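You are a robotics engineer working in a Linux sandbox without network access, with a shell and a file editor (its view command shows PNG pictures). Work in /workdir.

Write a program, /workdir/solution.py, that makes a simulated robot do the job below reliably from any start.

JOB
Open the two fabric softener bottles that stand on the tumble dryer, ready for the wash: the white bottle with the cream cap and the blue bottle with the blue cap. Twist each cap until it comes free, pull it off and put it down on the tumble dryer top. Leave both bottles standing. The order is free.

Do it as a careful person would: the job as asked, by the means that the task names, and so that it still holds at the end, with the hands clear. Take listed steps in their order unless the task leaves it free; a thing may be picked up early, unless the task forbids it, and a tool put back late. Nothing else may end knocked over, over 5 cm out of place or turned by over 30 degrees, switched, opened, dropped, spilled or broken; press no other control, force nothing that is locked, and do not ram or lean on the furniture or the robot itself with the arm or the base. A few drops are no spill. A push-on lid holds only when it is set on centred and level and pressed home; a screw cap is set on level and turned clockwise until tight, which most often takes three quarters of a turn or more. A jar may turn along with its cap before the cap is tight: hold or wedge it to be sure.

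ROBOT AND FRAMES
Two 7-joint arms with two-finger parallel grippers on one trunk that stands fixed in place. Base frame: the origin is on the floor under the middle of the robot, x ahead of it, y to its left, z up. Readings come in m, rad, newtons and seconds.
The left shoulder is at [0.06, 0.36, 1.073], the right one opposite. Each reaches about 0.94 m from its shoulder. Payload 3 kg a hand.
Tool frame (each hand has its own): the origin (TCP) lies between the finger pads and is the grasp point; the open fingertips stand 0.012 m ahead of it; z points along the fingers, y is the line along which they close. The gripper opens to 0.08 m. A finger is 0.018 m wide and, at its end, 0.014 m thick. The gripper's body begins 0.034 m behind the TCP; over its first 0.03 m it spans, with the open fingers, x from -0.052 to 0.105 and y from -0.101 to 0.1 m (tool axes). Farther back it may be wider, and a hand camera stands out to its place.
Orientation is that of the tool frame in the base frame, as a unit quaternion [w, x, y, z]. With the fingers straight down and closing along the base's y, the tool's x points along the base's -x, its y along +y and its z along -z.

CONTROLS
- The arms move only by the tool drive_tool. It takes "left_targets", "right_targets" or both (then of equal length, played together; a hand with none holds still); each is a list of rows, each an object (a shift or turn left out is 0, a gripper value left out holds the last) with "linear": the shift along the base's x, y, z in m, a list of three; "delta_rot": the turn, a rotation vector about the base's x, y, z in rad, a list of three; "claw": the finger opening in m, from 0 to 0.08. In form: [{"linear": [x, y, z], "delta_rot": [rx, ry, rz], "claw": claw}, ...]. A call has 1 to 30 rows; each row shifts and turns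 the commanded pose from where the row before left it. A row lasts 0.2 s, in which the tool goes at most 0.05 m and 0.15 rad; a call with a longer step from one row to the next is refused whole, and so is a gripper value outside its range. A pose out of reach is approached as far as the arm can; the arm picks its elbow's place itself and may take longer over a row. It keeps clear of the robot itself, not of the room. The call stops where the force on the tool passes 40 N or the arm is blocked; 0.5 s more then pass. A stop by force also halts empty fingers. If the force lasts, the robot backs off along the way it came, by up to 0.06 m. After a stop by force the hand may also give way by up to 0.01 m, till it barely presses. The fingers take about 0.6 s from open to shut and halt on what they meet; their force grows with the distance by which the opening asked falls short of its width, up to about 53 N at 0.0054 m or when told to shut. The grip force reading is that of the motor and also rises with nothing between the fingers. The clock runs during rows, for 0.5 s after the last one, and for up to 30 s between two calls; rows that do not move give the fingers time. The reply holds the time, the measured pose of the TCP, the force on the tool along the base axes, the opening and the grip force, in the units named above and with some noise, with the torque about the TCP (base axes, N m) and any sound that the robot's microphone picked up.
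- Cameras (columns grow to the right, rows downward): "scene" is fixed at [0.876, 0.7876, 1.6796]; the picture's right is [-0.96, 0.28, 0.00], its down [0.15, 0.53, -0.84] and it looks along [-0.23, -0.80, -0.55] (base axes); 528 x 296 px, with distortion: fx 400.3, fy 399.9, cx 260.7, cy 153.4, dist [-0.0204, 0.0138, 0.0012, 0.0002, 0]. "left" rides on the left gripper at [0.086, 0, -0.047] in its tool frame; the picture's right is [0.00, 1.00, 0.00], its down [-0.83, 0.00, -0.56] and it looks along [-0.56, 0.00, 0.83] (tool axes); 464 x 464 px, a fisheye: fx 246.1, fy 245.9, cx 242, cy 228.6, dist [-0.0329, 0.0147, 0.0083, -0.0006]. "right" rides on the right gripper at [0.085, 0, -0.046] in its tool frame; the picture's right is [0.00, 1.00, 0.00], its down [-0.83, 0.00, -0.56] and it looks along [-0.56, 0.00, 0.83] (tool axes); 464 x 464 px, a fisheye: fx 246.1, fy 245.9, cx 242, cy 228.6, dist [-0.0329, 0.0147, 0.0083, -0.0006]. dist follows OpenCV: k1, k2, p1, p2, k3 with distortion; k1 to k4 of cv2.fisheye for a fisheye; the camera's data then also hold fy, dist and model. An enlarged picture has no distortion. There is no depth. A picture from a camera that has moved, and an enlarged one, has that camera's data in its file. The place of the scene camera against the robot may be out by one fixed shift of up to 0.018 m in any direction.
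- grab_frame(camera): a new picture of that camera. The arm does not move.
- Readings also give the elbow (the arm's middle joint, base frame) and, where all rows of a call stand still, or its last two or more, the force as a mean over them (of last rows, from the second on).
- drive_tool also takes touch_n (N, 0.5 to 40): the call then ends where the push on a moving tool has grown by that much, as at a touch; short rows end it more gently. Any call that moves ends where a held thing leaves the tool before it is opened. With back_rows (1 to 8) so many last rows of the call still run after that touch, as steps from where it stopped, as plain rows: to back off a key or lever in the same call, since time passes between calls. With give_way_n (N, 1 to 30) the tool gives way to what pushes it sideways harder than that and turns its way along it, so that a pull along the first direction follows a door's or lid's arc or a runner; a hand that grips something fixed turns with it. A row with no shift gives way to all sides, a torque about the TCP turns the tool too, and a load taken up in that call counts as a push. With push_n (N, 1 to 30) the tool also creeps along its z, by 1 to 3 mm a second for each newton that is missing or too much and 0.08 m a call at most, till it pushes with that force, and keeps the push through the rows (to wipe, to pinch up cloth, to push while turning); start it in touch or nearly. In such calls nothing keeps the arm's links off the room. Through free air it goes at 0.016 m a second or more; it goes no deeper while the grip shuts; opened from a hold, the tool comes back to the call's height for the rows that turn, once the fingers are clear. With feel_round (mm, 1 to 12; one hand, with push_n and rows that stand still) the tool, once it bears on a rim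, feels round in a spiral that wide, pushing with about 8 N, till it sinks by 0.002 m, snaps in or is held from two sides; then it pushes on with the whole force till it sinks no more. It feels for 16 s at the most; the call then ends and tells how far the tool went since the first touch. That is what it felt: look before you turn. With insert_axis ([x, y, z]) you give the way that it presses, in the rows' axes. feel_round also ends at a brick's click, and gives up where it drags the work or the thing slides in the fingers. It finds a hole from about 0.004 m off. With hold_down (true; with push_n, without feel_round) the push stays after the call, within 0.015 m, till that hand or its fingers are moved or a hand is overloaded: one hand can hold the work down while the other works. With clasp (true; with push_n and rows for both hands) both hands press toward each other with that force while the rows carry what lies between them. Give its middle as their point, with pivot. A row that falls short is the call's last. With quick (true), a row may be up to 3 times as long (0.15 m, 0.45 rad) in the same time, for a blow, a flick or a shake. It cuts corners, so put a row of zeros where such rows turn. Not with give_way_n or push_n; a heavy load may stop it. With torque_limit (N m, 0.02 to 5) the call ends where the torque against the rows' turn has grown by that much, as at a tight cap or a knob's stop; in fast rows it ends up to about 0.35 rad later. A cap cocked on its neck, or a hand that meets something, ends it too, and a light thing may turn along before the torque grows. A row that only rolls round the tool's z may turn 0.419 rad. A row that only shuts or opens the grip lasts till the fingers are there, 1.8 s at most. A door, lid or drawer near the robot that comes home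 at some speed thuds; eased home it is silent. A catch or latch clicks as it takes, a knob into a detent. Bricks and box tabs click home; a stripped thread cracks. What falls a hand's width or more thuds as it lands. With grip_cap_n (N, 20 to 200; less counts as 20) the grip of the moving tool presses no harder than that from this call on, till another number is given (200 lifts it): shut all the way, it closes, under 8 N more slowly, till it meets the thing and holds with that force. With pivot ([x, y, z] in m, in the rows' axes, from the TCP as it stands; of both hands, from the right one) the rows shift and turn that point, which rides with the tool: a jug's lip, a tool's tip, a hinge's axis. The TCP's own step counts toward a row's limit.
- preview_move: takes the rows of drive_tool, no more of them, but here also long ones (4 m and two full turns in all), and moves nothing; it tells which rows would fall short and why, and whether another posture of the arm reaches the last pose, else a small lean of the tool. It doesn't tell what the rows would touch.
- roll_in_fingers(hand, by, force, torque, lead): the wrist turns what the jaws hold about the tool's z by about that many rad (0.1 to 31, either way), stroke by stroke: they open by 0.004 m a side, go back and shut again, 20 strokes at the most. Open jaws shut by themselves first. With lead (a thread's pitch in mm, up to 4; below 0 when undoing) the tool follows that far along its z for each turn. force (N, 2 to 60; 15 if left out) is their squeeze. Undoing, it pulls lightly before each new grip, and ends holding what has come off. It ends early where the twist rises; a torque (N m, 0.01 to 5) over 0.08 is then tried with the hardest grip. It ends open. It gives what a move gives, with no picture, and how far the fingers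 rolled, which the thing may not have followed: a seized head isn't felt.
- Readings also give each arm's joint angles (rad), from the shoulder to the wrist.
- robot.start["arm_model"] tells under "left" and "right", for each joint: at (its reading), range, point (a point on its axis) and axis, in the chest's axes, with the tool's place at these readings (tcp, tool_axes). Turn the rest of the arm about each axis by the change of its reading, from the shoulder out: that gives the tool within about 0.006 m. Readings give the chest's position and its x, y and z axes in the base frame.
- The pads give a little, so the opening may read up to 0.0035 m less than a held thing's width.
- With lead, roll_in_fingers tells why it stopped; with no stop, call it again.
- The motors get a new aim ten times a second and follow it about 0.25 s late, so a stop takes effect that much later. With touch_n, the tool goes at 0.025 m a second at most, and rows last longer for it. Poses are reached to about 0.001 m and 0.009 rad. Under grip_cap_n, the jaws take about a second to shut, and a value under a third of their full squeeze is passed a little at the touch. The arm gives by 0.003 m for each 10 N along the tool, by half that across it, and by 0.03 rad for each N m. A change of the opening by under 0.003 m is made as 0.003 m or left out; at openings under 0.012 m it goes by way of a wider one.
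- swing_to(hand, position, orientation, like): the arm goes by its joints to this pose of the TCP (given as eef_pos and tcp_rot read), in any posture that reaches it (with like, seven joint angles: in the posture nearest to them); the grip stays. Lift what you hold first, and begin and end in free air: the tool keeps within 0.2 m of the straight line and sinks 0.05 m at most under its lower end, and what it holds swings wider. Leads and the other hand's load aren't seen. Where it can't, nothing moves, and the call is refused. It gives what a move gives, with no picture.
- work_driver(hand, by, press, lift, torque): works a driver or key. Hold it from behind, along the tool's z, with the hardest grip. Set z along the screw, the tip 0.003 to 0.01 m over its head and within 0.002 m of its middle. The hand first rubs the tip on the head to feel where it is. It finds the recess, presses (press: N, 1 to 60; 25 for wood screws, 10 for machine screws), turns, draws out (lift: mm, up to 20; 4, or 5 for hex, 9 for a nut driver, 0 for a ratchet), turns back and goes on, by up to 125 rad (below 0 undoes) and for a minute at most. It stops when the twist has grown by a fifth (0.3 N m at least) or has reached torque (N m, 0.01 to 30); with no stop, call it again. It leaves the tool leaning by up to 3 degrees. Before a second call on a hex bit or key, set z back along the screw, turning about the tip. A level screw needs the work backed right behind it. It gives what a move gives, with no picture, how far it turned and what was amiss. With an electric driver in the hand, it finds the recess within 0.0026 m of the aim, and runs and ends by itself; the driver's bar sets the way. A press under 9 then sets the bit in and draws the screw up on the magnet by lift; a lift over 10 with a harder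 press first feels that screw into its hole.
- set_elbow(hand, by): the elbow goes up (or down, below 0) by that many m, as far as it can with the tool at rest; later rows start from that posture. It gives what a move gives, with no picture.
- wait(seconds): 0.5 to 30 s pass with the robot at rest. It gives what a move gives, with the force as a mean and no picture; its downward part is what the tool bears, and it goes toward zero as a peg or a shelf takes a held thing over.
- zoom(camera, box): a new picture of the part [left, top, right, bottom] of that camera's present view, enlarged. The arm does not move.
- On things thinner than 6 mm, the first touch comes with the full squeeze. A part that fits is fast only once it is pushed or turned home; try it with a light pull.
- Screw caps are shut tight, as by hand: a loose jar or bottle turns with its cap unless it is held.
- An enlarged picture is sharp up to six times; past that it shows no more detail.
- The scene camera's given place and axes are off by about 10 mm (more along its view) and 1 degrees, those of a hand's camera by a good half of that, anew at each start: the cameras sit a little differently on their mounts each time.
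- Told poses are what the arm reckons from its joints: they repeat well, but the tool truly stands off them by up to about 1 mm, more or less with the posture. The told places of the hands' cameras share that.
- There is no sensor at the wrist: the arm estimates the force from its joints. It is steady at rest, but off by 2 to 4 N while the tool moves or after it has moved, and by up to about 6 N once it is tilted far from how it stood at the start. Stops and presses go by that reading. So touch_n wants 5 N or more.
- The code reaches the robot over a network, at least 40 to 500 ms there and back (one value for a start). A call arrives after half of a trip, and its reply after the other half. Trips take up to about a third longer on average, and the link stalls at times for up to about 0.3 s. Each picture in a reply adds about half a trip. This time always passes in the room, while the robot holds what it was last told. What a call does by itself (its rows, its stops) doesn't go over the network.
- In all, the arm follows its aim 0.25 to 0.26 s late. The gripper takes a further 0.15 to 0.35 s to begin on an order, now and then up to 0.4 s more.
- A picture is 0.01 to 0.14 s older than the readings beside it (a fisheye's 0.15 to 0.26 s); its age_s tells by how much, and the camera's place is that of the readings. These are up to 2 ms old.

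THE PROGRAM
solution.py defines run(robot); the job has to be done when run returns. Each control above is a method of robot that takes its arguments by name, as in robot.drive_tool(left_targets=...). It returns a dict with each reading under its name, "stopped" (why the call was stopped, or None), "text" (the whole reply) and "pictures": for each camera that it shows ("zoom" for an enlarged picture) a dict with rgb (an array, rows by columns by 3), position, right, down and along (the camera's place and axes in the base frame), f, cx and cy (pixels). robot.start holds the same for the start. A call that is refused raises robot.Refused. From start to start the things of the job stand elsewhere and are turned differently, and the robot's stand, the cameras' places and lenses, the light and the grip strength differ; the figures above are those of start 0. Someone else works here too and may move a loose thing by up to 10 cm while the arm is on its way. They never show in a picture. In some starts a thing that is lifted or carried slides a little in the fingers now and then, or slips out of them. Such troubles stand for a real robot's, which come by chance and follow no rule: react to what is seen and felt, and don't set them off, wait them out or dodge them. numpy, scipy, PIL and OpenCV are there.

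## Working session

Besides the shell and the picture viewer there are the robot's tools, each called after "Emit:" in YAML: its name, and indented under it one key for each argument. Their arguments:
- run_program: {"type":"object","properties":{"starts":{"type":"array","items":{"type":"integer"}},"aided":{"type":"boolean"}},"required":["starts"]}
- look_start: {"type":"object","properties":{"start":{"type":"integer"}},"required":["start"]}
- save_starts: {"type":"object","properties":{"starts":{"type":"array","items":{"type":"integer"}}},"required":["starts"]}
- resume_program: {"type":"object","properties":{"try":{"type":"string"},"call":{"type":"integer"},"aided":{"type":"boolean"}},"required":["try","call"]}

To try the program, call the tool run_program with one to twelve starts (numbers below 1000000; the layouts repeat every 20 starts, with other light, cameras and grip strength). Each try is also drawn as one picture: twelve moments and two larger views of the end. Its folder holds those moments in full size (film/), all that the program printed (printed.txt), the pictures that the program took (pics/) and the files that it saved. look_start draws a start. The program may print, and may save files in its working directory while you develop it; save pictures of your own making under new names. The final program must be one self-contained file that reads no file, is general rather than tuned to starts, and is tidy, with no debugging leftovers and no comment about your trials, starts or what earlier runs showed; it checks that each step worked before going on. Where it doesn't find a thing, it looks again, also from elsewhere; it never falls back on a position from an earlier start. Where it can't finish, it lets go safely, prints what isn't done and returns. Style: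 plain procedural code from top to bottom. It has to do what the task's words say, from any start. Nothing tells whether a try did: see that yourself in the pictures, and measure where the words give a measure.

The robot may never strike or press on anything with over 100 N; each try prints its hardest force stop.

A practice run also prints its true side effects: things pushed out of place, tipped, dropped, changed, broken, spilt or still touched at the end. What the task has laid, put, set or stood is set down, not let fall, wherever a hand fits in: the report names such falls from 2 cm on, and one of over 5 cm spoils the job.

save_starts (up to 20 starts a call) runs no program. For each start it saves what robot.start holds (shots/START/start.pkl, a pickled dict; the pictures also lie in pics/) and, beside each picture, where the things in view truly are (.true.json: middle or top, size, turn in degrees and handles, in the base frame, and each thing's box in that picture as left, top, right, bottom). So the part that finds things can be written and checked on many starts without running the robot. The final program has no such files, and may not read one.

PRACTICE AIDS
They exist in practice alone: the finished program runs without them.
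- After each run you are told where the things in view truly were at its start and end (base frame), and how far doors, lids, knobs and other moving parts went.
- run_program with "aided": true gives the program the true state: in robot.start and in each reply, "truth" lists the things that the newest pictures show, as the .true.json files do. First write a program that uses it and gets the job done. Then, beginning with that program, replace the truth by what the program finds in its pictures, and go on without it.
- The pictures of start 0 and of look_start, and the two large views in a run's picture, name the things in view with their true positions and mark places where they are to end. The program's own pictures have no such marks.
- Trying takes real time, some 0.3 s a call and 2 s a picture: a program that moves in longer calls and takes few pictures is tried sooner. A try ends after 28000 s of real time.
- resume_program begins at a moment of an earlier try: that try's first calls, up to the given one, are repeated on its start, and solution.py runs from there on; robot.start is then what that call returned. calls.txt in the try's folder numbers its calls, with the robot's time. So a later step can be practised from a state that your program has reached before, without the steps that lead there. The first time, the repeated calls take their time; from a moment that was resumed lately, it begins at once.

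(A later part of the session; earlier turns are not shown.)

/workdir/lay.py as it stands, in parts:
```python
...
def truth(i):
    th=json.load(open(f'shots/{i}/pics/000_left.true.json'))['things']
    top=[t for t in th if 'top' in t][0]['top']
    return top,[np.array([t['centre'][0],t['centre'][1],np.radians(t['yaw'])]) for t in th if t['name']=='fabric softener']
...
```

```bash
cd /workdir && ls -la . src && cat src/a_geom.py
```

```text
.:
total 18304
drwxr-xr-x  7 agent agent    4096 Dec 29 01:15 .
drwxr-xr-x 22 root  root     4096 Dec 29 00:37 ..
-rw-r--r--  1 agent agent    1631 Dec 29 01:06 body.py
-rw-r--r--  1 agent agent    2085 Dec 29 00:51 devlib.py
-rw-r--r--  1 agent agent    1679 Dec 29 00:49 kin.py
-rw-r--r--  1 agent agent    1044 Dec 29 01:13 lay.py
-rw-r--r--  1 agent agent 6248662 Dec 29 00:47 m_left.png
-rw-r--r--  1 agent agent 6454586 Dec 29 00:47 m_right.png
-rw-r--r--  1 agent agent 5026935 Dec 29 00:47 m_scene.png
-rw-r--r--  1 agent agent    2548 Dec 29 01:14 o1.txt
-rw-r--r--  1 agent agent    2897 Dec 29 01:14 o2.txt
drwxr-xr-x  2 agent agent    4096 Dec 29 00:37 pics
drwxr-xr-x  8 agent agent    4096 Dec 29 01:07 runs
drwxr-xr-x 22 agent agent    4096 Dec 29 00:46 shots
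-rw-r--r--  1 agent agent    3716 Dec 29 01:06 solution.py
drwxr-xr-x  2 agent agent    4096 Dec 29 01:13 src
drwxr-xr-x  3 agent agent    4096 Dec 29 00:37 start0
-rw-r--r--  1 agent agent     895 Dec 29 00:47 summ.py
-rw-r--r--  1 agent agent  920885 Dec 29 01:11 t.png
-rw-r--r--  1 agent agent     596 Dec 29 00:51 t1.py
-rw-r--r--  1 agent agent     757 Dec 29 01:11 t2.py
-rw-r--r--  1 agent agent     740 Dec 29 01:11 t3.py
-rw-r--r--  1 agent agent     935 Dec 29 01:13 t4.py
-rw-r--r--  1 agent agent     890 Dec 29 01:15 t5.py
-rw-r--r--  1 agent agent     889 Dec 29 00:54 vis.py

src:
total 32
drwxr-xr-x 2 agent agent  4096 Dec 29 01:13 .
drwxr-xr-x 7 agent agent  4096 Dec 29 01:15 ..
-rw-r--r-- 1 agent agent  7836 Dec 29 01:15 a_geom.py
-rw-r--r-- 1 agent agent 15454 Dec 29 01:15 b_plan.py
"""Open the two fabric softener bottles on the tumble dryer.

A tight cap needs both hands, and the jaws span a bottle only across its narrow side. So each bottle is
carried by its cap, just clear of the top, to a place where one hand can hold the body while the other
loosens the cap. It is then stood back where it was, and the cap is run off and set down on the dryer.
"""
import cv2
import numpy as np
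from scipy import ndimage
from scipy.optimize import least_squares
from scipy.spatial import cKDTree
from scipy.spatial.transform import Rotation

HANDS = ("left", "right")
OTHER = {"left": "right", "right": "left"}
INWARD = {"left": -1.0, "right": 1.0}
UP = np.array([0.0, 0.0, 1.0])
DEG = np.pi / 180

# The bottle: height, half width, half thickness and squareness of its sections (m, from its foot).
PROFILE = np.array([
    [0.000, 0.0500, 0.0280, 2.8], [0.004, 0.0540, 0.0315, 2.8], [0.012, 0.0560, 0.0330, 2.8],
    [0.058, 0.0560, 0.0330, 2.8], [0.080, 0.0520, 0.0315, 2.8], [0.100, 0.0497, 0.0300, 2.8],
    [0.120, 0.0520, 0.0315, 2.8], [0.145, 0.0558, 0.0330, 2.8], [0.168, 0.0555, 0.0330, 2.8],
    [0.180, 0.0515, 0.0320, 2.7], [0.200, 0.0380, 0.0280, 2.4], [0.216, 0.0265, 0.0235, 2.1],
    [0.223, 0.0222, 0.0220, 2.0], [0.235, 0.0220, 0.0220, 2.0]])
CAP_RADIUS, CAP_FOOT, CAP_TOP = 0.0247, 0.230, 0.266
GRIP_HEIGHT = 0.250
HOLD_HEIGHT = 0.122
HOLD_OFFSET = 0.028
TRAVEL_HEIGHT = 0.350
CARRY_LIFT = 0.008
HOME_SHIFT, HOME_TURN, REST_SHIFT = 0.038, 18 * DEG, 0.028

# The dryer's top, its controls in front, and the wall shelf over its rear part (m, from its front edge).
TOP_DEPTH, TOP_WIDTH, PANEL_DEPTH = 0.55, 0.58, 0.04
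SHELF_SETBACK, SHELF_HEIGHT = 0.335, 0.465

PITCHES = (28, 34, 40, 47, 55, 65, 77, 90, 103, 115, 125, 133, 140)
STROKES, LOOSENING_STROKES = (120, 90, 70, 50, 35, 22), (90, 60, 40)
HOLD_POSTURES = np.array([[-0.9, 0.8, 1.0, 1.8, 2.5, 0.7, -0.5], [0.0, 0.5, 0.0, 1.8, 2.3, 0.9, 0.3],
                          [0.0, 0.5, 0.0, 1.8, -2.5, 0.9, -0.3]])
ARM_GAP = 0.015

# Balls that cover the hand and its camera: x, y, z in the tool frame, and radius.
HAND_BALLS = np.array(
    [[0, s * 0.048, 0.0, 0.013] for s in (-1, 1)] + [[0, s * 0.058, -0.022, 0.014] for s in (-1, 1)]
    + [[0, y, -0.056, 0.025] for y in np.linspace(-0.08, 0.08, 7)]
    + [[0, y, -0.092, 0.033] for y in np.linspace(-0.072, 0.072, 5)]
    + [[0.095, 0, -0.060, 0.027], [0.06, 0, -0.086, 0.018], [-0.036, 0, -0.078, 0.025]]
    + [[0, s * 0.055, -0.128, 0.033] for s in (-1, 1)]
    + [[0, 0, -0.140, 0.050], [0, 0, -0.185, 0.052], [0, 0, -0.240, 0.052]])
ARM_RADII = np.array([0.056, 0.056, 0.054, 0.054, 0.035, 0.035, 0.045, 0.058, 0.060, 0.062, 0.075])
BALL_RADII = np.r_[HAND_BALLS[:, 3], ARM_RADII]


class Trouble(Exception):
    """A step did not work out."""


# ---------------------------------------------------------------- geometry

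def wrap(angle, period=2 * np.pi):
    return (angle + period / 2) % period - period / 2


def spin(angle):
    """Rotation matrices about the vertical."""
    return Rotation.from_rotvec(np.multiply.outer(angle, UP)).as_matrix()


def tool_axes(heading, pitch):
    """Tool orientations that point along a heading, pitched down, jaws level and camera on top."""
    heading, pitch = np.broadcast_arrays(heading, pitch)
    z = np.stack([np.cos(heading) * np.cos(pitch), np.sin(heading) * np.cos(pitch), -np.sin(pitch)], -1)
    y = np.stack([np.sin(heading), -np.cos(heading), np.zeros(heading.shape)], -1)
    return np.stack([np.cross(y, z), y, z], -1)


def bottle_surface(capped=True, step=0.006, around=40):
    """Rings of points on a bottle that stands at the origin with its long axis along x."""
    heights = np.arange(0, PROFILE[-1, 0] + 1e-6, step)
    a, b, n = (np.interp(heights, PROFILE[:, 0], PROFILE[:, k]) for k in (1, 2, 3))
    if capped:
        cap = np.linspace(CAP_FOOT, CAP_TOP, 7)
        body = heights < CAP_FOOT
        heights = np.r_[heights[body], cap, CAP_TOP]
        a, b = (np.r_[v[body], np.full(7, CAP_RADIUS), CAP_RADIUS / 2] for v in (a, b))
        n = np.r_[n[body], np.full(8, 2.0)]
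    t = np.arange(around) * 2 * np.pi / around
    r = (np.abs(np.cos(t)) ** n[:, None] + np.abs(np.sin(t)) ** n[:, None]) ** (-1 / n[:, None])
    return np.stack([a[:, None] * r * np.cos(t), b[:, None] * r * np.sin(t), heights[:, None] + 0 * t], -1)


def placed(points, pose, height):
    """Points of a thing that stands at pose (x, y, yaw) on a top of that height."""
    return points @ spin(pose[2]).T + [pose[0], pose[1], height]


# ---------------------------------------------------------------- arms

def read_arms(start):
    chest, axes = np.array(start["chest position"]), np.array(start["chest axes"]).T
    arms = {}
    for hand in HANDS:
        model = start["arm_model"][hand]
        axis = np.array(model["axis"]) @ axes.T
        arms[hand] = {
            "at": np.array(model["at"]), "range": np.array(model["range"]),
            "point": np.array(model["point"]) @ axes.T + chest,
            "axis": axis / np.linalg.norm(axis, axis=1, keepdims=True),
            "tcp": axes @ model["tcp"] + chest,
            "tool": Rotation.from_matrix(axes @ np.array(model["tool_axes"]).T).as_matrix(),
            "inward": INWARD[hand]}
    return arms


def forward(arm, q):
    """Tool positions and orientations, joint points and joint axes for rows of joint angles."""
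    turn, shift = np.tile(np.eye(3), (len(q), 1, 1)), np.zeros((len(q), 3))
    points, axes = [], []
    for point, axis, angle in zip(arm["point"], arm["axis"], (q - arm["at"]).T):
        points.append(turn @ point + shift)
        axes.append(turn @ axis)
        k = np.cross(np.eye(3), axis)
        turn = turn @ (np.eye(3) + np.sin(angle)[:, None, None] * k + (1 - np.cos(angle))[:, None, None] * (k @ k))
        shift = points[-1] - turn @ point
    return turn @ arm["tcp"] + shift, turn @ arm["tool"], np.stack(points, 1), np.stack(axes, 1)


def inverse(arm, position, axes, q, rounds):
    """Joint angles near q for rows of tool poses, and whether each is reached with room to spare."""
    low, high = arm["range"][:, 0] + 0.06, arm["range"][:, 1] - 0.06
    low[3] = 0.64
    for k in range(rounds + 1):
        p, r, points, joint_axes = forward(arm, q)
        error = np.c_[position - p, 0.25 * Rotation.from_matrix(axes @ r.transpose(0, 2, 1)).as_rotvec()]
        beyond = np.clip(q, low, high) - q
        reached = (np.linalg.norm(error, axis=1) < 0.001) & (np.abs(beyond).max(1) < 0.03)
        if k == rounds or reached.all():
            return q, reached
        jac = np.concatenate([np.cross(joint_axes, p[:, None] - points), 0.25 * joint_axes], 2)
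        damping = 2e-4 + 0.05 * (beyond != 0) + 0.1 * (error ** 2).sum(1, keepdims=True)
        step = np.linalg.solve(jac @ jac.transpose(0, 2, 1) + damping[:, :, None] * np.eye(7),
                               jac @ error[:, :, None] + (damping * beyond)[:, :, None])[:, :, 0]
        q = q + step / np.maximum(1, np.abs(step).max(1, keepdims=True) / 0.4)


def hand_balls(position, axes):
    return position[..., None, :] + HAND_BALLS[:, :3] @ np.swapaxes(axes, -1, -2)


def arm_balls(arm, q):
    """Centres of the balls that cover hand, wrist and forearm."""
    position, axes, points, joint_axes = forward(arm, q)
    wrist, elbow = points[:, 4], points[:, 3]
    back, side = -arm["inward"] * joint_axes[:, 4], arm["inward"] * joint_axes[:, 5]
    centres = [wrist, (wrist + position - 0.21 * axes[:, :, 2]) / 2, wrist + 0.04 * side, wrist + 0.078 * side,
               wrist + 0.085 * side + 0.07 * back, wrist + 0.08 * side + 0.12 * back,
               wrist + 0.05 * side + 0.17 * back, wrist + 0.22 * back, wrist + 0.28 * back,
               wrist + 0.34 * back, elbow]
    return np.concatenate([hand_balls(position, axes), np.stack(centres, 1)], 1)
```

```bash
cd /workdir && cat src/b_plan.py && cat lay.py && cat t4.py && cat t5.py
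```

```text
# ---------------------------------------------------------------- planning

def cap_surface():
    return bottle_surface()[-8:].reshape(-1, 3) - CAP_FOOT * UP


def things(world, without=None):
    """Search tree of all that stands on the top, but for one bottle."""
    parts = [world["clutter"], [[0.0, 0.0, -1.0]]]
    parts += [placed(bottle_surface(b["capped"]).reshape(-1, 3), b["pose"], world["height"])
              for b in world["bottles"] if b is not without]
    parts += [cap_surface() + [x, y, world["height"]] for x, y in world["caps"]]
    return cKDTree(np.vstack(parts))


def room_for(world, tree, centres, radii, other_arm=None):
    """The least gap that each set of balls leaves to the things, the furniture and the other arm."""
    x, z = centres[..., 0] - world["front"], centres[..., 2] - world["height"]
    gap = np.minimum(tree.query(centres, distance_upper_bound=0.12)[0], 0.12)
    gap = np.minimum(gap, np.hypot(np.maximum(-PANEL_DEPTH - x, 0), np.maximum(z, 0)))
    gap = np.minimum(gap, np.hypot(np.maximum(SHELF_SETBACK - x, 0), np.maximum(SHELF_HEIGHT - z, 0)))
    if other_arm is not None:
        apart = np.linalg.norm(centres[..., None, :] - other_arm, axis=-1) - BALL_RADII
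        gap = np.minimum(gap, apart.min(-1) - ARM_GAP)
    return (gap - radii).min(-1)


def on_top(world, points, margin):
    x, y = points[..., 0], points[..., 1]
    return ((x > world["front"] + margin) & (x < world["front"] + TOP_DEPTH - margin)
            & (y > world["right"] + margin) & (y < world["right"] + TOP_WIDTH - margin))


def follow(world, tree, hand, positions, axes, seeds, margin, other_arm=None, balls=slice(None)):
    """Track candidate tool paths; gives the indices of those that work, their gaps and joint angles."""
    arm = world["arms"][hand]
    to_flange = positions - 0.21 * axes[..., 2] - arm["point"][0]
    along = (to_flange * axes[..., 2]).sum(-1)
    across = np.sqrt(np.maximum((to_flange ** 2).sum(-1) - along ** 2, 0))
    keep = np.flatnonzero((np.hypot(along, across - 0.088) < 0.718).all(1))
    gaps = room_for(world, tree, hand_balls(positions[keep], axes[keep])[..., balls, :], HAND_BALLS[balls, 3])
    keep = keep[gaps.min(1) > margin]
    q, gap, track = seeds[keep], np.full(len(keep), 1.0), np.zeros((len(positions), positions.shape[1], 7))
    for k in range(positions.shape[1]):
        if not len(keep):
            break
        q, reached = inverse(arm, positions[keep, k], axes[keep, k], q, 14 if k else 30)
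        gap = np.minimum(gap, room_for(world, tree, arm_balls(arm, q)[:, balls], BALL_RADII[balls], other_arm))
        good = reached & (gap > margin)
        if k:
            good &= np.abs(q - track[keep, k - 1]).max(1) < 1.1
        keep, q, gap = keep[good], q[good], gap[good]
        track[keep, k] = q
    return keep, gap, track[keep]


def bearing(world, hand, place):
    offset = np.asarray(place)[..., :2] - world["arms"][hand]["point"][0, :2]
    return np.arctan2(offset[..., 1], offset[..., 0])


def way_in(world, position, axes, back):
    """The two poses before a grip: overhead, and backed off along the fingers."""
    near = position - back * axes[..., 2]
    over = near.copy()
    over[..., 2] = np.maximum(near[..., 2], world["height"] + TRAVEL_HEIGHT)
    return over, near


def strain(world, hand, track):
    """A cost for postures near a joint's end or near full stretch."""
    limits = world["arms"][hand]["range"]
    spare = np.minimum(track - limits[:, 0], limits[:, 1] - track).min((1, 2))
    return np.maximum(0.3 - spare, 0) + np.maximum(0.95 - track[:, :, 3].min(1), 0)


def cap_grips(world, bottle, start, end, margin, hands=HANDS, other_arm=None):
    """Grips on the cap that can take it from one bottle pose to another, the best first."""
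    tree, grips = things(world, bottle), []
    turn = end[2] - start[2]
    steps = int(max(abs(turn) / (25 * DEG), np.hypot(*(end - start)[:2]) / 0.05)) + 1
    stops = np.linspace(start, end, steps + 1)
    pitch, slew = (v.ravel() * DEG for v in np.meshgrid(PITCHES, np.arange(-280, 31, 10)))
    lean = np.abs(np.pi / 2 - pitch)
    pitch, slew, lean = (v[np.cos(slew) * np.cos(pitch) > -0.05] for v in (pitch, slew, lean))
    for hand in hands:
        aim = bearing(world, hand, start)
        heading = aim + INWARD[hand] * slew
        axes = tool_axes(heading[:, None] + stops[:, 2] - start[2], pitch[:, None])
        middle = np.c_[stops[:, :2], np.full(len(stops), world["height"] + GRIP_HEIGHT)] + 0 * axes[..., 0]
        (over, near), (last, off) = (way_in(world, middle[:, k], axes[:, k], 0.06) for k in (0, -1))
        positions = np.concatenate([np.stack([over, near], 1), middle, np.stack([off, last], 1)], 1)
        axes = axes[:, np.r_[0, 0, 0:len(stops), -1, -1]]
        seeds = np.tile([INWARD[hand] * aim, 0.6, 0.0, 1.3, 0.0, 0.0, 0.0], (len(pitch), 1))
        seeds[:, 5], seeds[:, 6] = np.maximum(1.37 - lean, 0.45), np.maximum(-np.pi - slew, -3.5)
        keep, gap, track = follow(world, tree, hand, positions, axes, seeds, margin, other_arm)
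        cost = 0.4 * lean[keep] + 0.4 * np.maximum(pitch[keep] - np.pi / 2, 0) + 20 * np.maximum(0.03 - gap, 0) + strain(world, hand, track)
        grips += [{"hand": hand, "heading": heading[i], "pitch": pitch[i], "turn": turn, "track": t,
                   "cost": c + 0.02 * abs(slew[i])} for i, t, c in zip(keep, track, cost)]
    return sorted(grips, key=lambda grip: grip["cost"])


def stroke_grips(world, bottle, pose, margin, hands=HANDS, other_arm=None, strokes=STROKES):
    """Grips for unscrewing at that pose, with the longest stroke that fits."""
    for stroke in strokes:
        grips = cap_grips(world, bottle, pose, pose + [0, 0, stroke * DEG], margin, hands, other_arm)
        if grips:
            return grips
    return []


def bottle_room(world, tree, poses):
    """The gap round a bottle at each of these poses; none where its foot would leave the top."""
    outline = bottle_surface(around=20)[[2, 8, 16, 26]].reshape(-1, 3)
    points = outline @ np.swapaxes(spin(poses[:, 2]), 1, 2) + (poses * [1, 1, 0] + world["height"] * UP)[:, None]
    gap = np.minimum(tree.query(points, distance_upper_bound=0.06)[0].min(1), 0.06)
    return np.where(on_top(world, points[:, :20], 0.008).all(1), gap, -1.0)


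def way_is_free(world, tree, start, end, margin):
    """Whether a bottle can go straight there; where it stands cramped, it must not get more so."""
    steps = int(max(abs(end[2] - start[2]) / (15 * DEG), np.hypot(*(end - start)[:2]) / 0.015)) + 2
    gaps = bottle_room(world, tree, np.linspace(start, end, steps))
    return gaps.min() >= min(margin + 0.004, gaps[0] - 0.002, gaps[-1] - 0.002)


def plan_carry(world, bottle, start, end, margin):
    """Legs (end pose, grip) that take a bottle there: at once, or with the turning done apart, near the robot."""
    tree = things(world, bottle)
    share = [0, 0, end[2] - start[2]]
    routes = [[start, end]]
    for parts in ([0.5], [1.0], [1.0, 0.5]) if abs(share[2]) > 20 * DEG else ():
        if end[0] < start[0]:
            routes.append([start] + [end - np.multiply(share, p) for p in parts] + [end])
        else:
            routes.append([start] + [start + np.multiply(share, p) for p in parts[::-1]] + [end])
    for route in routes:
        pairs = [(a, b) for a, b in zip(route, route[1:]) if np.abs(a - b).max() > 1e-6]
        if not all(way_is_free(world, tree, a, b, margin) for a, b in pairs):
            continue
        legs = []
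        for a, b in pairs:
            grips = cap_grips(world, bottle, a, b, margin)
            if not grips:
                break
            legs.append((b, grips[0]))
        else:
            return legs
    return None


def hold_paths(world, poses):
    """Tool paths to the waist of bottles at these poses, along their yaw."""
    axes = tool_axes(poses[:, 2], 0.0)
    grip = poses * [1, 1, 0] + (world["height"] + HOLD_HEIGHT) * UP - HOLD_OFFSET * axes[:, :, 2]
    over, near = way_in(world, grip, axes, 0.065)
    positions = np.stack([over, (2 * over + near) / 3, (over + 2 * near) / 3, near, grip], 1)
    return positions, np.repeat(axes[:, None], 5, 1)


def body_holds(world, bottle, poses, hand, margin):
    """The best hold on the body for each pose that has one."""
    positions, axes = hold_paths(world, poses)
    tree, holds = things(world, bottle), {}
    for posture in HOLD_POSTURES:
        seeds = np.tile(posture, (len(poses), 1))
        seeds[:, 0] += INWARD[hand] * bearing(world, hand, poses)
        keep, gap, track = follow(world, tree, hand, positions, axes, seeds, margin)
        cost = 20 * np.maximum(0.03 - gap, 0) + strain(world, hand, track)
        for i, t, c in zip(keep, track, cost):
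            if i not in holds or c < holds[i]["cost"]:
                holds[i] = {"hand": hand, "track": t, "cost": c}
    return holds


def top_grid(world, step, margin, depth):
    x, y = np.meshgrid(np.arange(margin, depth, step), np.arange(margin, TOP_WIDTH - margin + 1e-6, step))
    return np.c_[x.ravel() + world["front"], y.ravel() + world["right"]]


def is_home(bottle, pose):
    off = pose - bottle["home"]
    return np.hypot(*off[:2]) < HOME_SHIFT and abs(off[2]) < HOME_TURN


def plan_station(world, bottle, rest, margin):
    """Where to loosen the cap: a bottle pose with a hold on the body and a stroke for the other hand."""
    tree, now = things(world, bottle), bottle["pose"]
    places = np.vstack([now[:2], rest[:2], top_grid(world, 0.03, 0.065, 0.34)])
    places = places[np.hypot(*(places - now[:2]).T) < 0.33]
    turns = np.r_[0, -12, 12, np.arange(-130, 131, 20)] * DEG
    poses = np.c_[np.repeat(places, len(turns), 0), np.tile(now[2] + turns, len(places))]
    poses = poses[(bottle_room(world, tree, poses) > margin + 0.004) | (np.abs(poses - now).max(1) < 1e-6)]
    options = []
    for hand in HANDS:
        facing = poses.copy()
        aim = bearing(world, hand, poses) + INWARD[hand] * 15 * DEG
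        facing[:, 2] = aim + wrap(poses[:, 2] - aim, np.pi)
        usable = np.flatnonzero(np.abs(facing[:, 2] - aim) < 45 * DEG)
        for i, hold in body_holds(world, bottle, facing[usable], hand, margin).items():
            pose = poses[usable[i]]
            stretch = np.hypot(*(pose[:2] - world["arms"][OTHER[hand]]["point"][0, :2]))
            cost = (hold["cost"] + 2.0 * np.hypot(*(pose - now)[:2]) + 0.15 * abs(pose[2] - now[2])
                    + 6.0 * max(stretch - 0.74, 0) + 0.4 * (not is_home(bottle, pose))
                    + 0.3 * (np.abs(pose - now).max() > 1e-6) + 10 * max(0.025 - bottle_room(world, tree, pose[None])[0], 0))
            options.append((cost, pose, hold))
    tried = 0
    for cost, pose, hold in sorted(options, key=lambda option: option[0]):
        if not (way_is_free(world, tree, now, pose, margin) and way_is_free(world, tree, pose, rest, margin)):
            continue
        tried += 1
        if tried > 60:
            break
        holder = arm_balls(world["arms"][hold["hand"]], hold["track"][-1:])[0]
        twists = stroke_grips(world, bottle, pose, margin, [OTHER[hold["hand"]]], holder, LOOSENING_STROKES)
        there = plan_carry(world, bottle, now, pose, margin) if twists else None
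        if there is None:
            continue
        back = [] if is_home(bottle, pose) else plan_carry(world, bottle, pose, rest, margin)
        if back is not None:
            return {"pose": pose, "hold": hold, "twist": twists[0], "there": there, "back": back, "cost": cost}
    return None


def plan_cap_place(world, hand, pitch, q, margin):
    """Where and how a hand in posture q, with a cap taken at that pitch, can set it down."""
    tree = things(world)
    places = top_grid(world, 0.025, 0.05, 0.34)
    places = places[tree.query(np.c_[places, np.full(len(places), world["height"] + 0.015)])[0] > CAP_RADIUS + 0.025]
    index, slew, tilt = (v.ravel() for v in np.meshgrid(
        np.arange(len(places)), np.array([-90, -60, -40, -20, 0, 15]) * DEG, np.array([0, 10, 20]) * DEG))
    index, slew, tilt = (v[(pitch + tilt < 65 * DEG) | (tilt == 0)] for v in (index, slew, tilt))
    heading = bearing(world, hand, places[index]) + INWARD[hand] * slew
    axes = tool_axes(heading, pitch + tilt)
    down = np.c_[places[index], np.full(len(index), world["height"] + GRIP_HEIGHT - CAP_FOOT + 0.004)]
    over = down + (TRAVEL_HEIGHT - GRIP_HEIGHT + CAP_FOOT) * UP
    start, start_axes = (v[0] for v in forward(world["arms"][hand], q[None])[:2])
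    first = np.arctan2(start_axes[0, 1], -start_axes[1, 1])
    swing = wrap(heading - first + INWARD[hand] * (-np.pi - q[6] - slew)) - INWARD[hand] * (-np.pi - q[6] - slew)
    share = np.array([0.25, 0.5, 0.75])
    positions = np.concatenate([start + share[:, None] * (over - start)[:, None],
                                np.linspace(over, down, 6, axis=1)], 1)
    axes = np.concatenate([tool_axes(first + share * swing[:, None], pitch + share * tilt[:, None]),
                           np.repeat(axes[:, None], 6, 1)], 1)
    keep, gap, track = follow(world, tree, hand, positions, axes, np.tile(q, (len(index), 1)), margin,
                              balls=slice(2, None))
    if not len(keep):
        return None
    edge = np.minimum(down[keep, 0] - world["front"], down[keep, 1] - world["right"])
    cost = (20 * np.maximum(0.03 - gap, 0) + strain(world, hand, track) + 3.0 * tilt[keep] + 0.05 * np.abs(swing[keep])
            + 0.5 * np.linalg.norm((down[keep] - start)[:, :2], axis=1) + 6.0 * np.maximum(0.09 - edge, 0))
    best = keep[np.argmin(cost)]
    return {"place": down[best, :2], "swing": swing[best], "tilt": tilt[best], "track": track[np.argmin(cost)]}


def plan_finish(world, bottle, pose, margin):
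    """A grip that can run the cap off at that pose and then set it down, with the place for the cap."""
    was = bottle["pose"], bottle["capped"]
    tried = []
    for grip in stroke_grips(world, bottle, pose, margin):
        if (grip["hand"], grip["pitch"]) in tried or len(tried) > 3:
            continue
        tried.append((grip["hand"], grip["pitch"]))
        bottle.update(pose=pose, capped=False)
        place = plan_cap_place(world, grip["hand"], grip["pitch"], grip["track"][-1], margin)
        bottle.update(pose=was[0], capped=was[1])
        if place:
            return grip, place
    return None


def plan_rest(world, bottle, margin):
    """Where the bottle is to end: at home, or a little nearer to a hand if that gives room for the strokes."""
    tree, best = things(world, bottle), None
    headings = [bearing(world, hand, bottle["home"]) + np.pi for hand in HANDS] + [2.0, -2.0]
    for shift in [np.zeros(3)] + [REST_SHIFT * np.array([np.cos(h), np.sin(h), 0]) for h in headings]:
        pose = bottle["home"] + shift
        finish = way_is_free(world, tree, bottle["home"], pose, margin) and plan_finish(world, bottle, pose, margin)
        if finish:
            cost = finish[0]["cost"] - finish[0]["turn"] + 3.0 * finish[1]["tilt"] + 0.25 * shift.any()
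            if best is None or cost < best["cost"]:
                best = {"pose": pose, "grip": finish[0], "place": finish[1], "cost": cost}
            if best["cost"] < -1.0:
                break
    return best


def plan_bottle(world, bottle, margin):
    rest = plan_rest(world, bottle, margin)
    station = rest and plan_station(world, bottle, rest["pose"], margin)
    return station and {"rest": rest, "station": station}
import json, pickle, numpy as np
def truth(i):
    th=json.load(open(f'shots/{i}/pics/000_left.true.json'))['things']
    top=[t for t in th if 'top' in t][0]['top']
    return top,[np.array([t['centre'][0],t['centre'][1],np.radians(t['yaw'])]) for t in th if t['name']=='fabric softener']
def boxpts(c,s,h,step=0.01):
    g=np.stack(np.meshgrid(np.arange(-s[0]/2,s[0]/2+1e-6,step),np.arange(-s[1]/2,s[1]/2+1e-6,step),np.arange(0,h+1e-6,step)),-1).reshape(-1,3)
    return g+[c[0],c[1],0.85]
def clutter(top):
    t=np.array(top[:2])
    return np.vstack([boxpts(t+[-0.135,0.02],(0.10,0.06),0.06),boxpts(t+[0.003,0.191],(0.26,0.18),0.03),boxpts(t+[0.145,-0.16],(0.11,0.11),0.12),boxpts(t+[0.10,-0.16],(0.12,0.02),0.16)])
def make_world(read_arms,top,poses):
    s=pickle.load(open('shots/0/start.pkl','rb'))
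    return {'arms':read_arms(s),'height':0.85,'front':top[0]-0.275,'right':top[1]-0.29,'clutter':clutter(top),'caps':[],
      'bottles':[{'name':n,'pose':p.copy(),'home':p.copy(),'capped':True} for n,p in zip(('white','blue'),poses)]}
exec(open('src/a_geom.py').read()+open('src/b_plan.py').read())
import lay,time,sys
np.set_printoptions(precision=3,suppress=True)
def g(x): return '%s p%d h%d t%d'%(x['hand'][0],round(x['pitch']/DEG),x['heading']/DEG,round(x['turn']/DEG))
for i in map(int,sys.argv[1:]):
    w=lay.make_world(read_arms,*lay.truth(i))
    for b in w['bottles']:
        t=time.time(); rest=plan_rest(w,b,0.01); t1=time.time()-t; st=rest and plan_station(w,b,rest['pose'],0.01)
        print(i,b['pose'][:2],'%.1f/%.1fs'%(t1,time.time()-t),end=' ')
        if rest: print('rest',(rest['pose']-b['home'])[:2],g(rest['grip']),'cap',rest['place']['place'],'tilt',round(rest['place']['tilt']/DEG),end=' | ')
        if st: print('st',st['pose'][:2],round((st['pose'][2]-b['pose'][2])/DEG),st['hold']['hand'][0],'q5 %.1f'%st['hold']['track'][-1,4],g(st['twist']),'c%.2f'%st['cost'],[g(l[1]) for l in st['there']],len(st['back']))
        else: print('NONE')
exec(open('src/a_geom.py').read()+open('src/b_plan.py').read())
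import lay,time,sys
np.set_printoptions(precision=3,suppress=True,linewidth=200)
def g(x): return '%s p%d h%d t%d'%(x['hand'][0],round(x['pitch']/DEG),x['heading']/DEG,round(x['turn']/DEG))
w=lay.make_world(read_arms,*lay.truth(0)); b=w['bottles'][1]
w['bottles']=[b]; w['clutter']=np.zeros((0,3))
for xy in [(0.70,0),(0.76,0),(0.80,0.0),(0.84,0.0),(0.84,0.06),(0.84,-0.06),(0.87,0.0)]:
    row=[]
    for az in range(-90,11,10):
        pose=np.array([*xy,az*DEG]); H=body_holds(w,b,pose[None],'left',0.01)
        if not H: row.append('%d:-'%az); continue
        holder=arm_balls(w['arms']['left'],H[0]['track'][-1:])[0]
        t=stroke_grips(w,b,pose,0.01,['right'],holder,(90,60,40,30))
        row.append('%d:'%az+('p%dt%d'%(round(t[0]['pitch']/DEG),round(t[0]['turn']/DEG)) if t else 'H'))
    print(xy,' '.join(row))
```

```bash
cd /workdir && cat devlib.py && cat vis.py && cat body.py && ls runs
```

```text
import numpy as np, pickle, cv2
from scipy.spatial.transform import Rotation as Rot
np.set_printoptions(precision=4,suppress=True,linewidth=200)
S={}
def upd(r):
    if 'left_eef_pos' in r: S['r']=r
    if 'truth' in r: S['truth']=r['truth']
    return r
def pose(h):
    r=S['r']; q=r[h+'_tcp_rot']
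    return np.array(r[h+'_eef_pos']),Rot.from_quat([q[1],q[2],q[3],q[0]]).as_matrix()
def tool(az,pitch,flip=False):
    az=np.radians(az);pitch=np.radians(pitch)
    z=np.array([np.cos(az)*np.cos(pitch),np.sin(az)*np.cos(pitch),-np.sin(pitch)])
    y=np.array([-np.sin(az),np.cos(az),0.])
    if flip: y=-y
    return np.column_stack([np.cross(y,z),y,z])
def show(tag,r,h):
    print(tag,'t',r['time_s'],'stop',r['stopped'],'p',r[h+'_eef_pos'],'F',r[h+'_force'],'T',r[h+'_ft_torque'],'w',r[h+'_grip_width'],r[h+'_gripper_force'],'q',r[h+'_joint angles'],
      {k:v for k,v in r.items() if not k.startswith(('left','right','chest','time','text','pict','truth','stopped'))})
def move(robot,h,p,R=None,claw=None,step=0.04,tag='move',**kw):
    p0,R0=pose(h)
    if R is None: R=R0
    d=np.array(p)-p0; w=Rot.from_matrix(R@R0.T).as_rotvec()
    n=max(1,int(np.ceil(max(np.linalg.norm(d)/step,np.linalg.norm(w)/0.14))))
    row={'linear':(d/n).tolist(),'delta_rot':(w/n).tolist()}
    if claw is not None: row['claw']=claw
    while n>0:
        k=min(n,30); n-=k
        r=upd(robot.drive_tool(**{h+'_targets':[row]*k},**kw))
        if r['stopped']: break
    show(tag,r,h); return r
def grip(robot,h,w,**kw):
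    r=upd(robot.drive_tool(**{h+'_targets':[{'claw':w}]},**kw)); show('grip',r,h); return r
def swing(robot,h,p,R,like=None):
    q=Rot.from_matrix(R).as_quat()
    kw={} if like is None else {'like':[float(x) for x in like]}
    r=upd(robot.swing_to(hand=h,position=[float(x) for x in p],orientation=[q[3],q[0],q[1],q[2]],**kw)); show('swing',r,h); return r
def tr(robot,cam='scene'):
    r=upd(robot.grab_frame(camera=cam))
    for t in r.get('truth',[]):
        if t['name'] in('lid','fabric softener'): print('   ',t['name'],t['centre'],t['yaw'],t['tilt'])
    return r
import numpy as np, cv2, json
def load(f):
    p=json.load(open(f[:-4]+'.json'))
    for k in ('position','right','down','along'): p[k]=np.array(p[k])
    p['rgb']=cv2.imread(f)[:,:,::-1].copy(); return p
def project(p,X):
    d=np.asarray(X,float)-p['position']
    x,y,z=d@p['right'],d@p['down'],d@p['along']
    k=p.get('dist'); m=p.get('model')
    if m=='fisheye':
        r=np.hypot(x,y)+1e-12; t=np.arctan2(r,z); t2=t*t
        s=t*(1+t2*(k[0]+t2*(k[1]+t2*(k[2]+t2*k[3]))))/r
        a,b=x*s,y*s
    else:
        a,b=x/z,y/z
        if k is not None:
            r2=a*a+b*b; g=1+r2*(k[0]+r2*(k[1]+r2*k[4]))
            a,b=a*g+2*k[2]*a*b+k[3]*(r2+2*a*a),b*g+k[2]*(r2+2*b*b)+2*k[3]*a*b
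    return np.stack([p['cx']+p['f']*a,p['cy']+p.get('fy',p['f'])*b],-1)
def sample(p,X):
    uv=project(p,X).astype(np.float32)
    return cv2.remap(p['rgb'],uv[...,0],uv[...,1],cv2.INTER_LINEAR)
def show(tag,r,h):
    t=[x for x in r.get('truth',[]) if x['name']=='fabric softener']
    t=min(t,key=lambda x:np.hypot(*(np.array(x['centre'][:2])-r[h+'_eef_pos'][:2])))
    print(tag,r['time_s'],(r['stopped'] or '')[:90],r[h+'_eef_pos'],'F',r[h+'_force'],'T',r[h+'_ft_torque'],'w',r[h+'_grip_width'],t['centre'],t['yaw'],t['tilt'], r[h+'_joint angles'] if tag in('swing','turn') else '', r.get('sound',''))
def run(robot):
    upd(robot.start)
    b=[np.array(t['centre']) for t in S['truth'] if t['name']=='fabric softener']
    c=max(b,key=lambda p:p[0]); c[2]=1.101
    h='left'
    az=np.degrees(np.arctan2(c[1]-0.36,c[0]-0.06))
    R=tool(az,40,True)
    swing(robot,h,[0.5,0.3,1.3],tool(az,60,True),like=[0.2,-0.3,0,1.8,0,1.0,-3.1])
    robot.grab_frame(camera='left');robot.grab_frame(camera='right')
    pre=c-0.08*R[:,2]
    swing(robot,h,[pre[0],pre[1],1.2],R,like=[0.4,0.7,0,1.2,0,0.5,-3.1])
    robot.grab_frame(camera='left')
    move(robot,h,pre,R); robot.grab_frame(camera='left')
    move(robot,h,c,R,step=0.02); robot.grab_frame(camera='left')
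    for d in (20,40,0,-15,-25,0):
        move(robot,h,c,tool(az+d,40,True),tag='turn')
    grip(robot,h,0.0)
    move(robot,h,c+[0,0,0.008],R,step=0.004,tag='lift')
    for k in range(12):
        d=[-0.03,0,0] if k%4<2 else [0.03,0,0]
        r=upd(robot.drive_tool(left_targets=[{'linear':(np.array(d)/6).tolist()}]*6+[{}]*2,touch_n=6)); show('seg',r,h)
        if r['stopped']: print(r['text'][-400:]); robot.grab_frame(camera='left'); break
    move(robot,h,pose(h)[0]-[0,0,0.012],step=0.002,touch_n=7,tag='down')
    grip(robot,h,0.08)
    move(robot,h,pre,R)
002_start2
003_start0
004_start0
005_start0
006_start0
006_start10
```

View /workdir/start0/pics/000_scene.png

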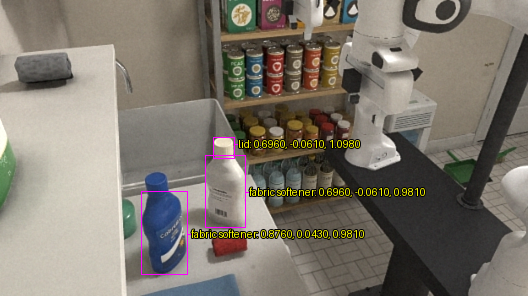

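```bash
cd /workdir && python3 -c "
import lay,numpy as np
np.set_printoptions(precision=3,suppress=True)
for i in range(20):
    top,p=lay.truth(i)
    print(i,top,[(np.round(x[:2],3).tolist(),round(np.degrees(x[2]))) for x in p])
"; cat shots/0/pics/000_left.true.json | head -c 2500; ls runs/*/pics
```

```text
0 [0.855, 0.05, 0.85] [([0.696, -0.061], -43), ([0.876, 0.043], -132)]
1 [0.855, 0.05, 0.85] [([0.629, -0.043], -58), ([0.784, -0.126], -135)]
2 [0.855, 0.05, 0.85] [([0.679, -0.126], 58), ([0.837, -0.091], 28)]
3 [0.855, 0.05, 0.85] [([0.685, -0.079], 141), ([0.849, 0.006], 174)]
4 [0.855, 0.1, 0.85] [([0.7, -0.033], -1), ([0.878, 0.015], 68)]
5 [0.855, 0.05, 0.85] [([0.847, -0.059], -24), ([0.908, 0.072], 103)]
6 [0.905, 0.1, 0.85] [([0.879, -0.146], -170), ([0.909, -0.008], -111)]
7 [0.855, 0.05, 0.85] [([0.658, -0.11], 32), ([0.841, 0.031], -24)]
8 [0.855, 0.1, 0.85] [([0.661, -0.006], -22), ([0.924, 0.102], 4)]
9 [0.855, 0.05, 0.85] [([0.833, -0.202], -162), ([0.859, -0.001], -111)]
10 [0.905, 0.05, 0.85] [([0.674, -0.146], 103), ([0.889, -0.058], -90)]
11 [0.905, 0.05, 0.85] [([0.867, -0.129], 62), ([0.705, -0.045], 53)]
12 [0.855, 0.05, 0.85] [([0.836, -0.125], -52), ([0.946, 0.06], -125)]
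13 [0.855, 0.05, 0.85] [([0.652, -0.184], -55), ([0.719, -0.038], 11)]
14 [0.855, 0.0, 0.85] [([0.663, -0.225], -67), ([0.859, -0.041], -54)]
15 [0.855, 0.05, 0.85] [([0.614, -0.161], 179), ([0.752, -0.098], 174)]
16 [0.855, 0.0, 0.85] [([0.739, -0.184], -24), ([0.928, -0.013], 45)]
17 [0.855, 0.05, 0.85] [([0.863, -0.027], -1), ([0.84, 0.1], 0)]
18 [0.855, 0.0, 0.85] [([0.705, -0.083], -152), ([0.624, 0.14], -150)]
19 [0.855, 0.1, 0.85] [([0.82, -0.084], 12), ([0.607, 0.097], -66)]
{"time_s": 0.0, "things": [{"name": "fabric softener", "centre": [0.696, -0.061, 0.981], "size": [0.112, 0.066, 0.263], "yaw": -43.0, "tilt": 0, "foot_top_z": [0.85, 1.113], "box": [103, 211, 166, 301]}, {"name": "tumble dryer top", "top": [0.855, 0.05, 0.85], "size": [0.58, 0.55], "yaw": -90.0}, {"name": "fabric softener", "centre": [0.876, 0.043, 0.981], "size": [0.112, 0.066, 0.263], "yaw": -132.0, "tilt": 0, "foot_top_z": [0.85, 1.113], "box": [162, 266, 214, 348]}, {"name": "lid", "centre": [0.696, -0.061, 1.098], "size": [0.05, 0.05, 0.036], "yaw": -43.0, "tilt": 0, "foot_top_z": [1.08, 1.116], "box": [94, 284, 127, 316]}]}runs/002_start2/pics:
000_left.json
000_left.png
000_right.json
000_right.png
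000_scene.json
000_scene.png
001_zoom.json
001_zoom.png
002_zoom.json
002_zoom.png

runs/003_start0/pics:
000_left.json
000_left.png
000_right.json
000_right.png
000_scene.json
000_scene.png
003_left.json
003_left.png
004_zoom.json
004_zoom.png
005_zoom.json
005_zoom.png
006_zoom.json
006_zoom.png
013_right.json
013_right.png
014_zoom.json
014_zoom.png
015_zoom.json
015_zoom.png
016_zoom.json
016_zoom.png
021_right.json
021_right.png
023_right.json
023_right.png
025_right.json
025_right.png
027_scene.json
027_scene.png
031_scene.json
031_scene.png
033_scene.json
033_scene.png
037_scene.json
037_scene.png
040_scene.json
040_scene.png

runs/004_start0/pics:
000_left.json
000_left.png
000_right.json
000_right.png
000_scene.json
000_scene.png
004_left.json
004_left.png
006_left.json
006_left.png
009_scene.json
009_scene.png
014_scene.json
014_scene.png
016_scene.json
016_scene.png
018_scene.json
018_scene.png
020_scene.json
020_scene.png
022_scene.json
022_scene.png
024_scene.json
024_scene.png
026_scene.json
026_scene.png
028_scene.json
028_scene.png
030_scene.json
030_scene.png
032_scene.json
032_scene.png
034_scene.json
034_scene.png
036_scene.json
036_scene.png

runs/005_start0/pics:
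048_scene.json
048_scene.png
051_scene.json
051_scene.png
058_scene.json
058_scene.png
061_scene.json
061_scene.png
063_scene.json
063_scene.png
065_scene.json
065_scene.png
067_scene.json
067_scene.png
069_scene.json
069_scene.png
071_scene.json
071_scene.png
073_scene.json
073_scene.png
074_zoom.json
074_zoom.png
075_right.json
075_right.png
076_left.json
076_left.png

runs/006_start0/pics:
000_left.json
000_left.png
000_right.json
000_right.png
000_scene.json
000_scene.png
003_left.json
003_left.png
004_right.json
004_right.png
006_left.json
006_left.png
008_left.json
008_left.png
011_left.json
011_left.png

runs/006_start10/pics:
000_left.json
000_left.png
000_right.json
000_right.png
000_scene.json
000_scene.png
003_left.json
003_left.png
004_right.json
004_right.png
006_left.json
006_left.png
009_left.json
009_left.png
011_left.json
011_left.png
030_left.json
030_left.png
```

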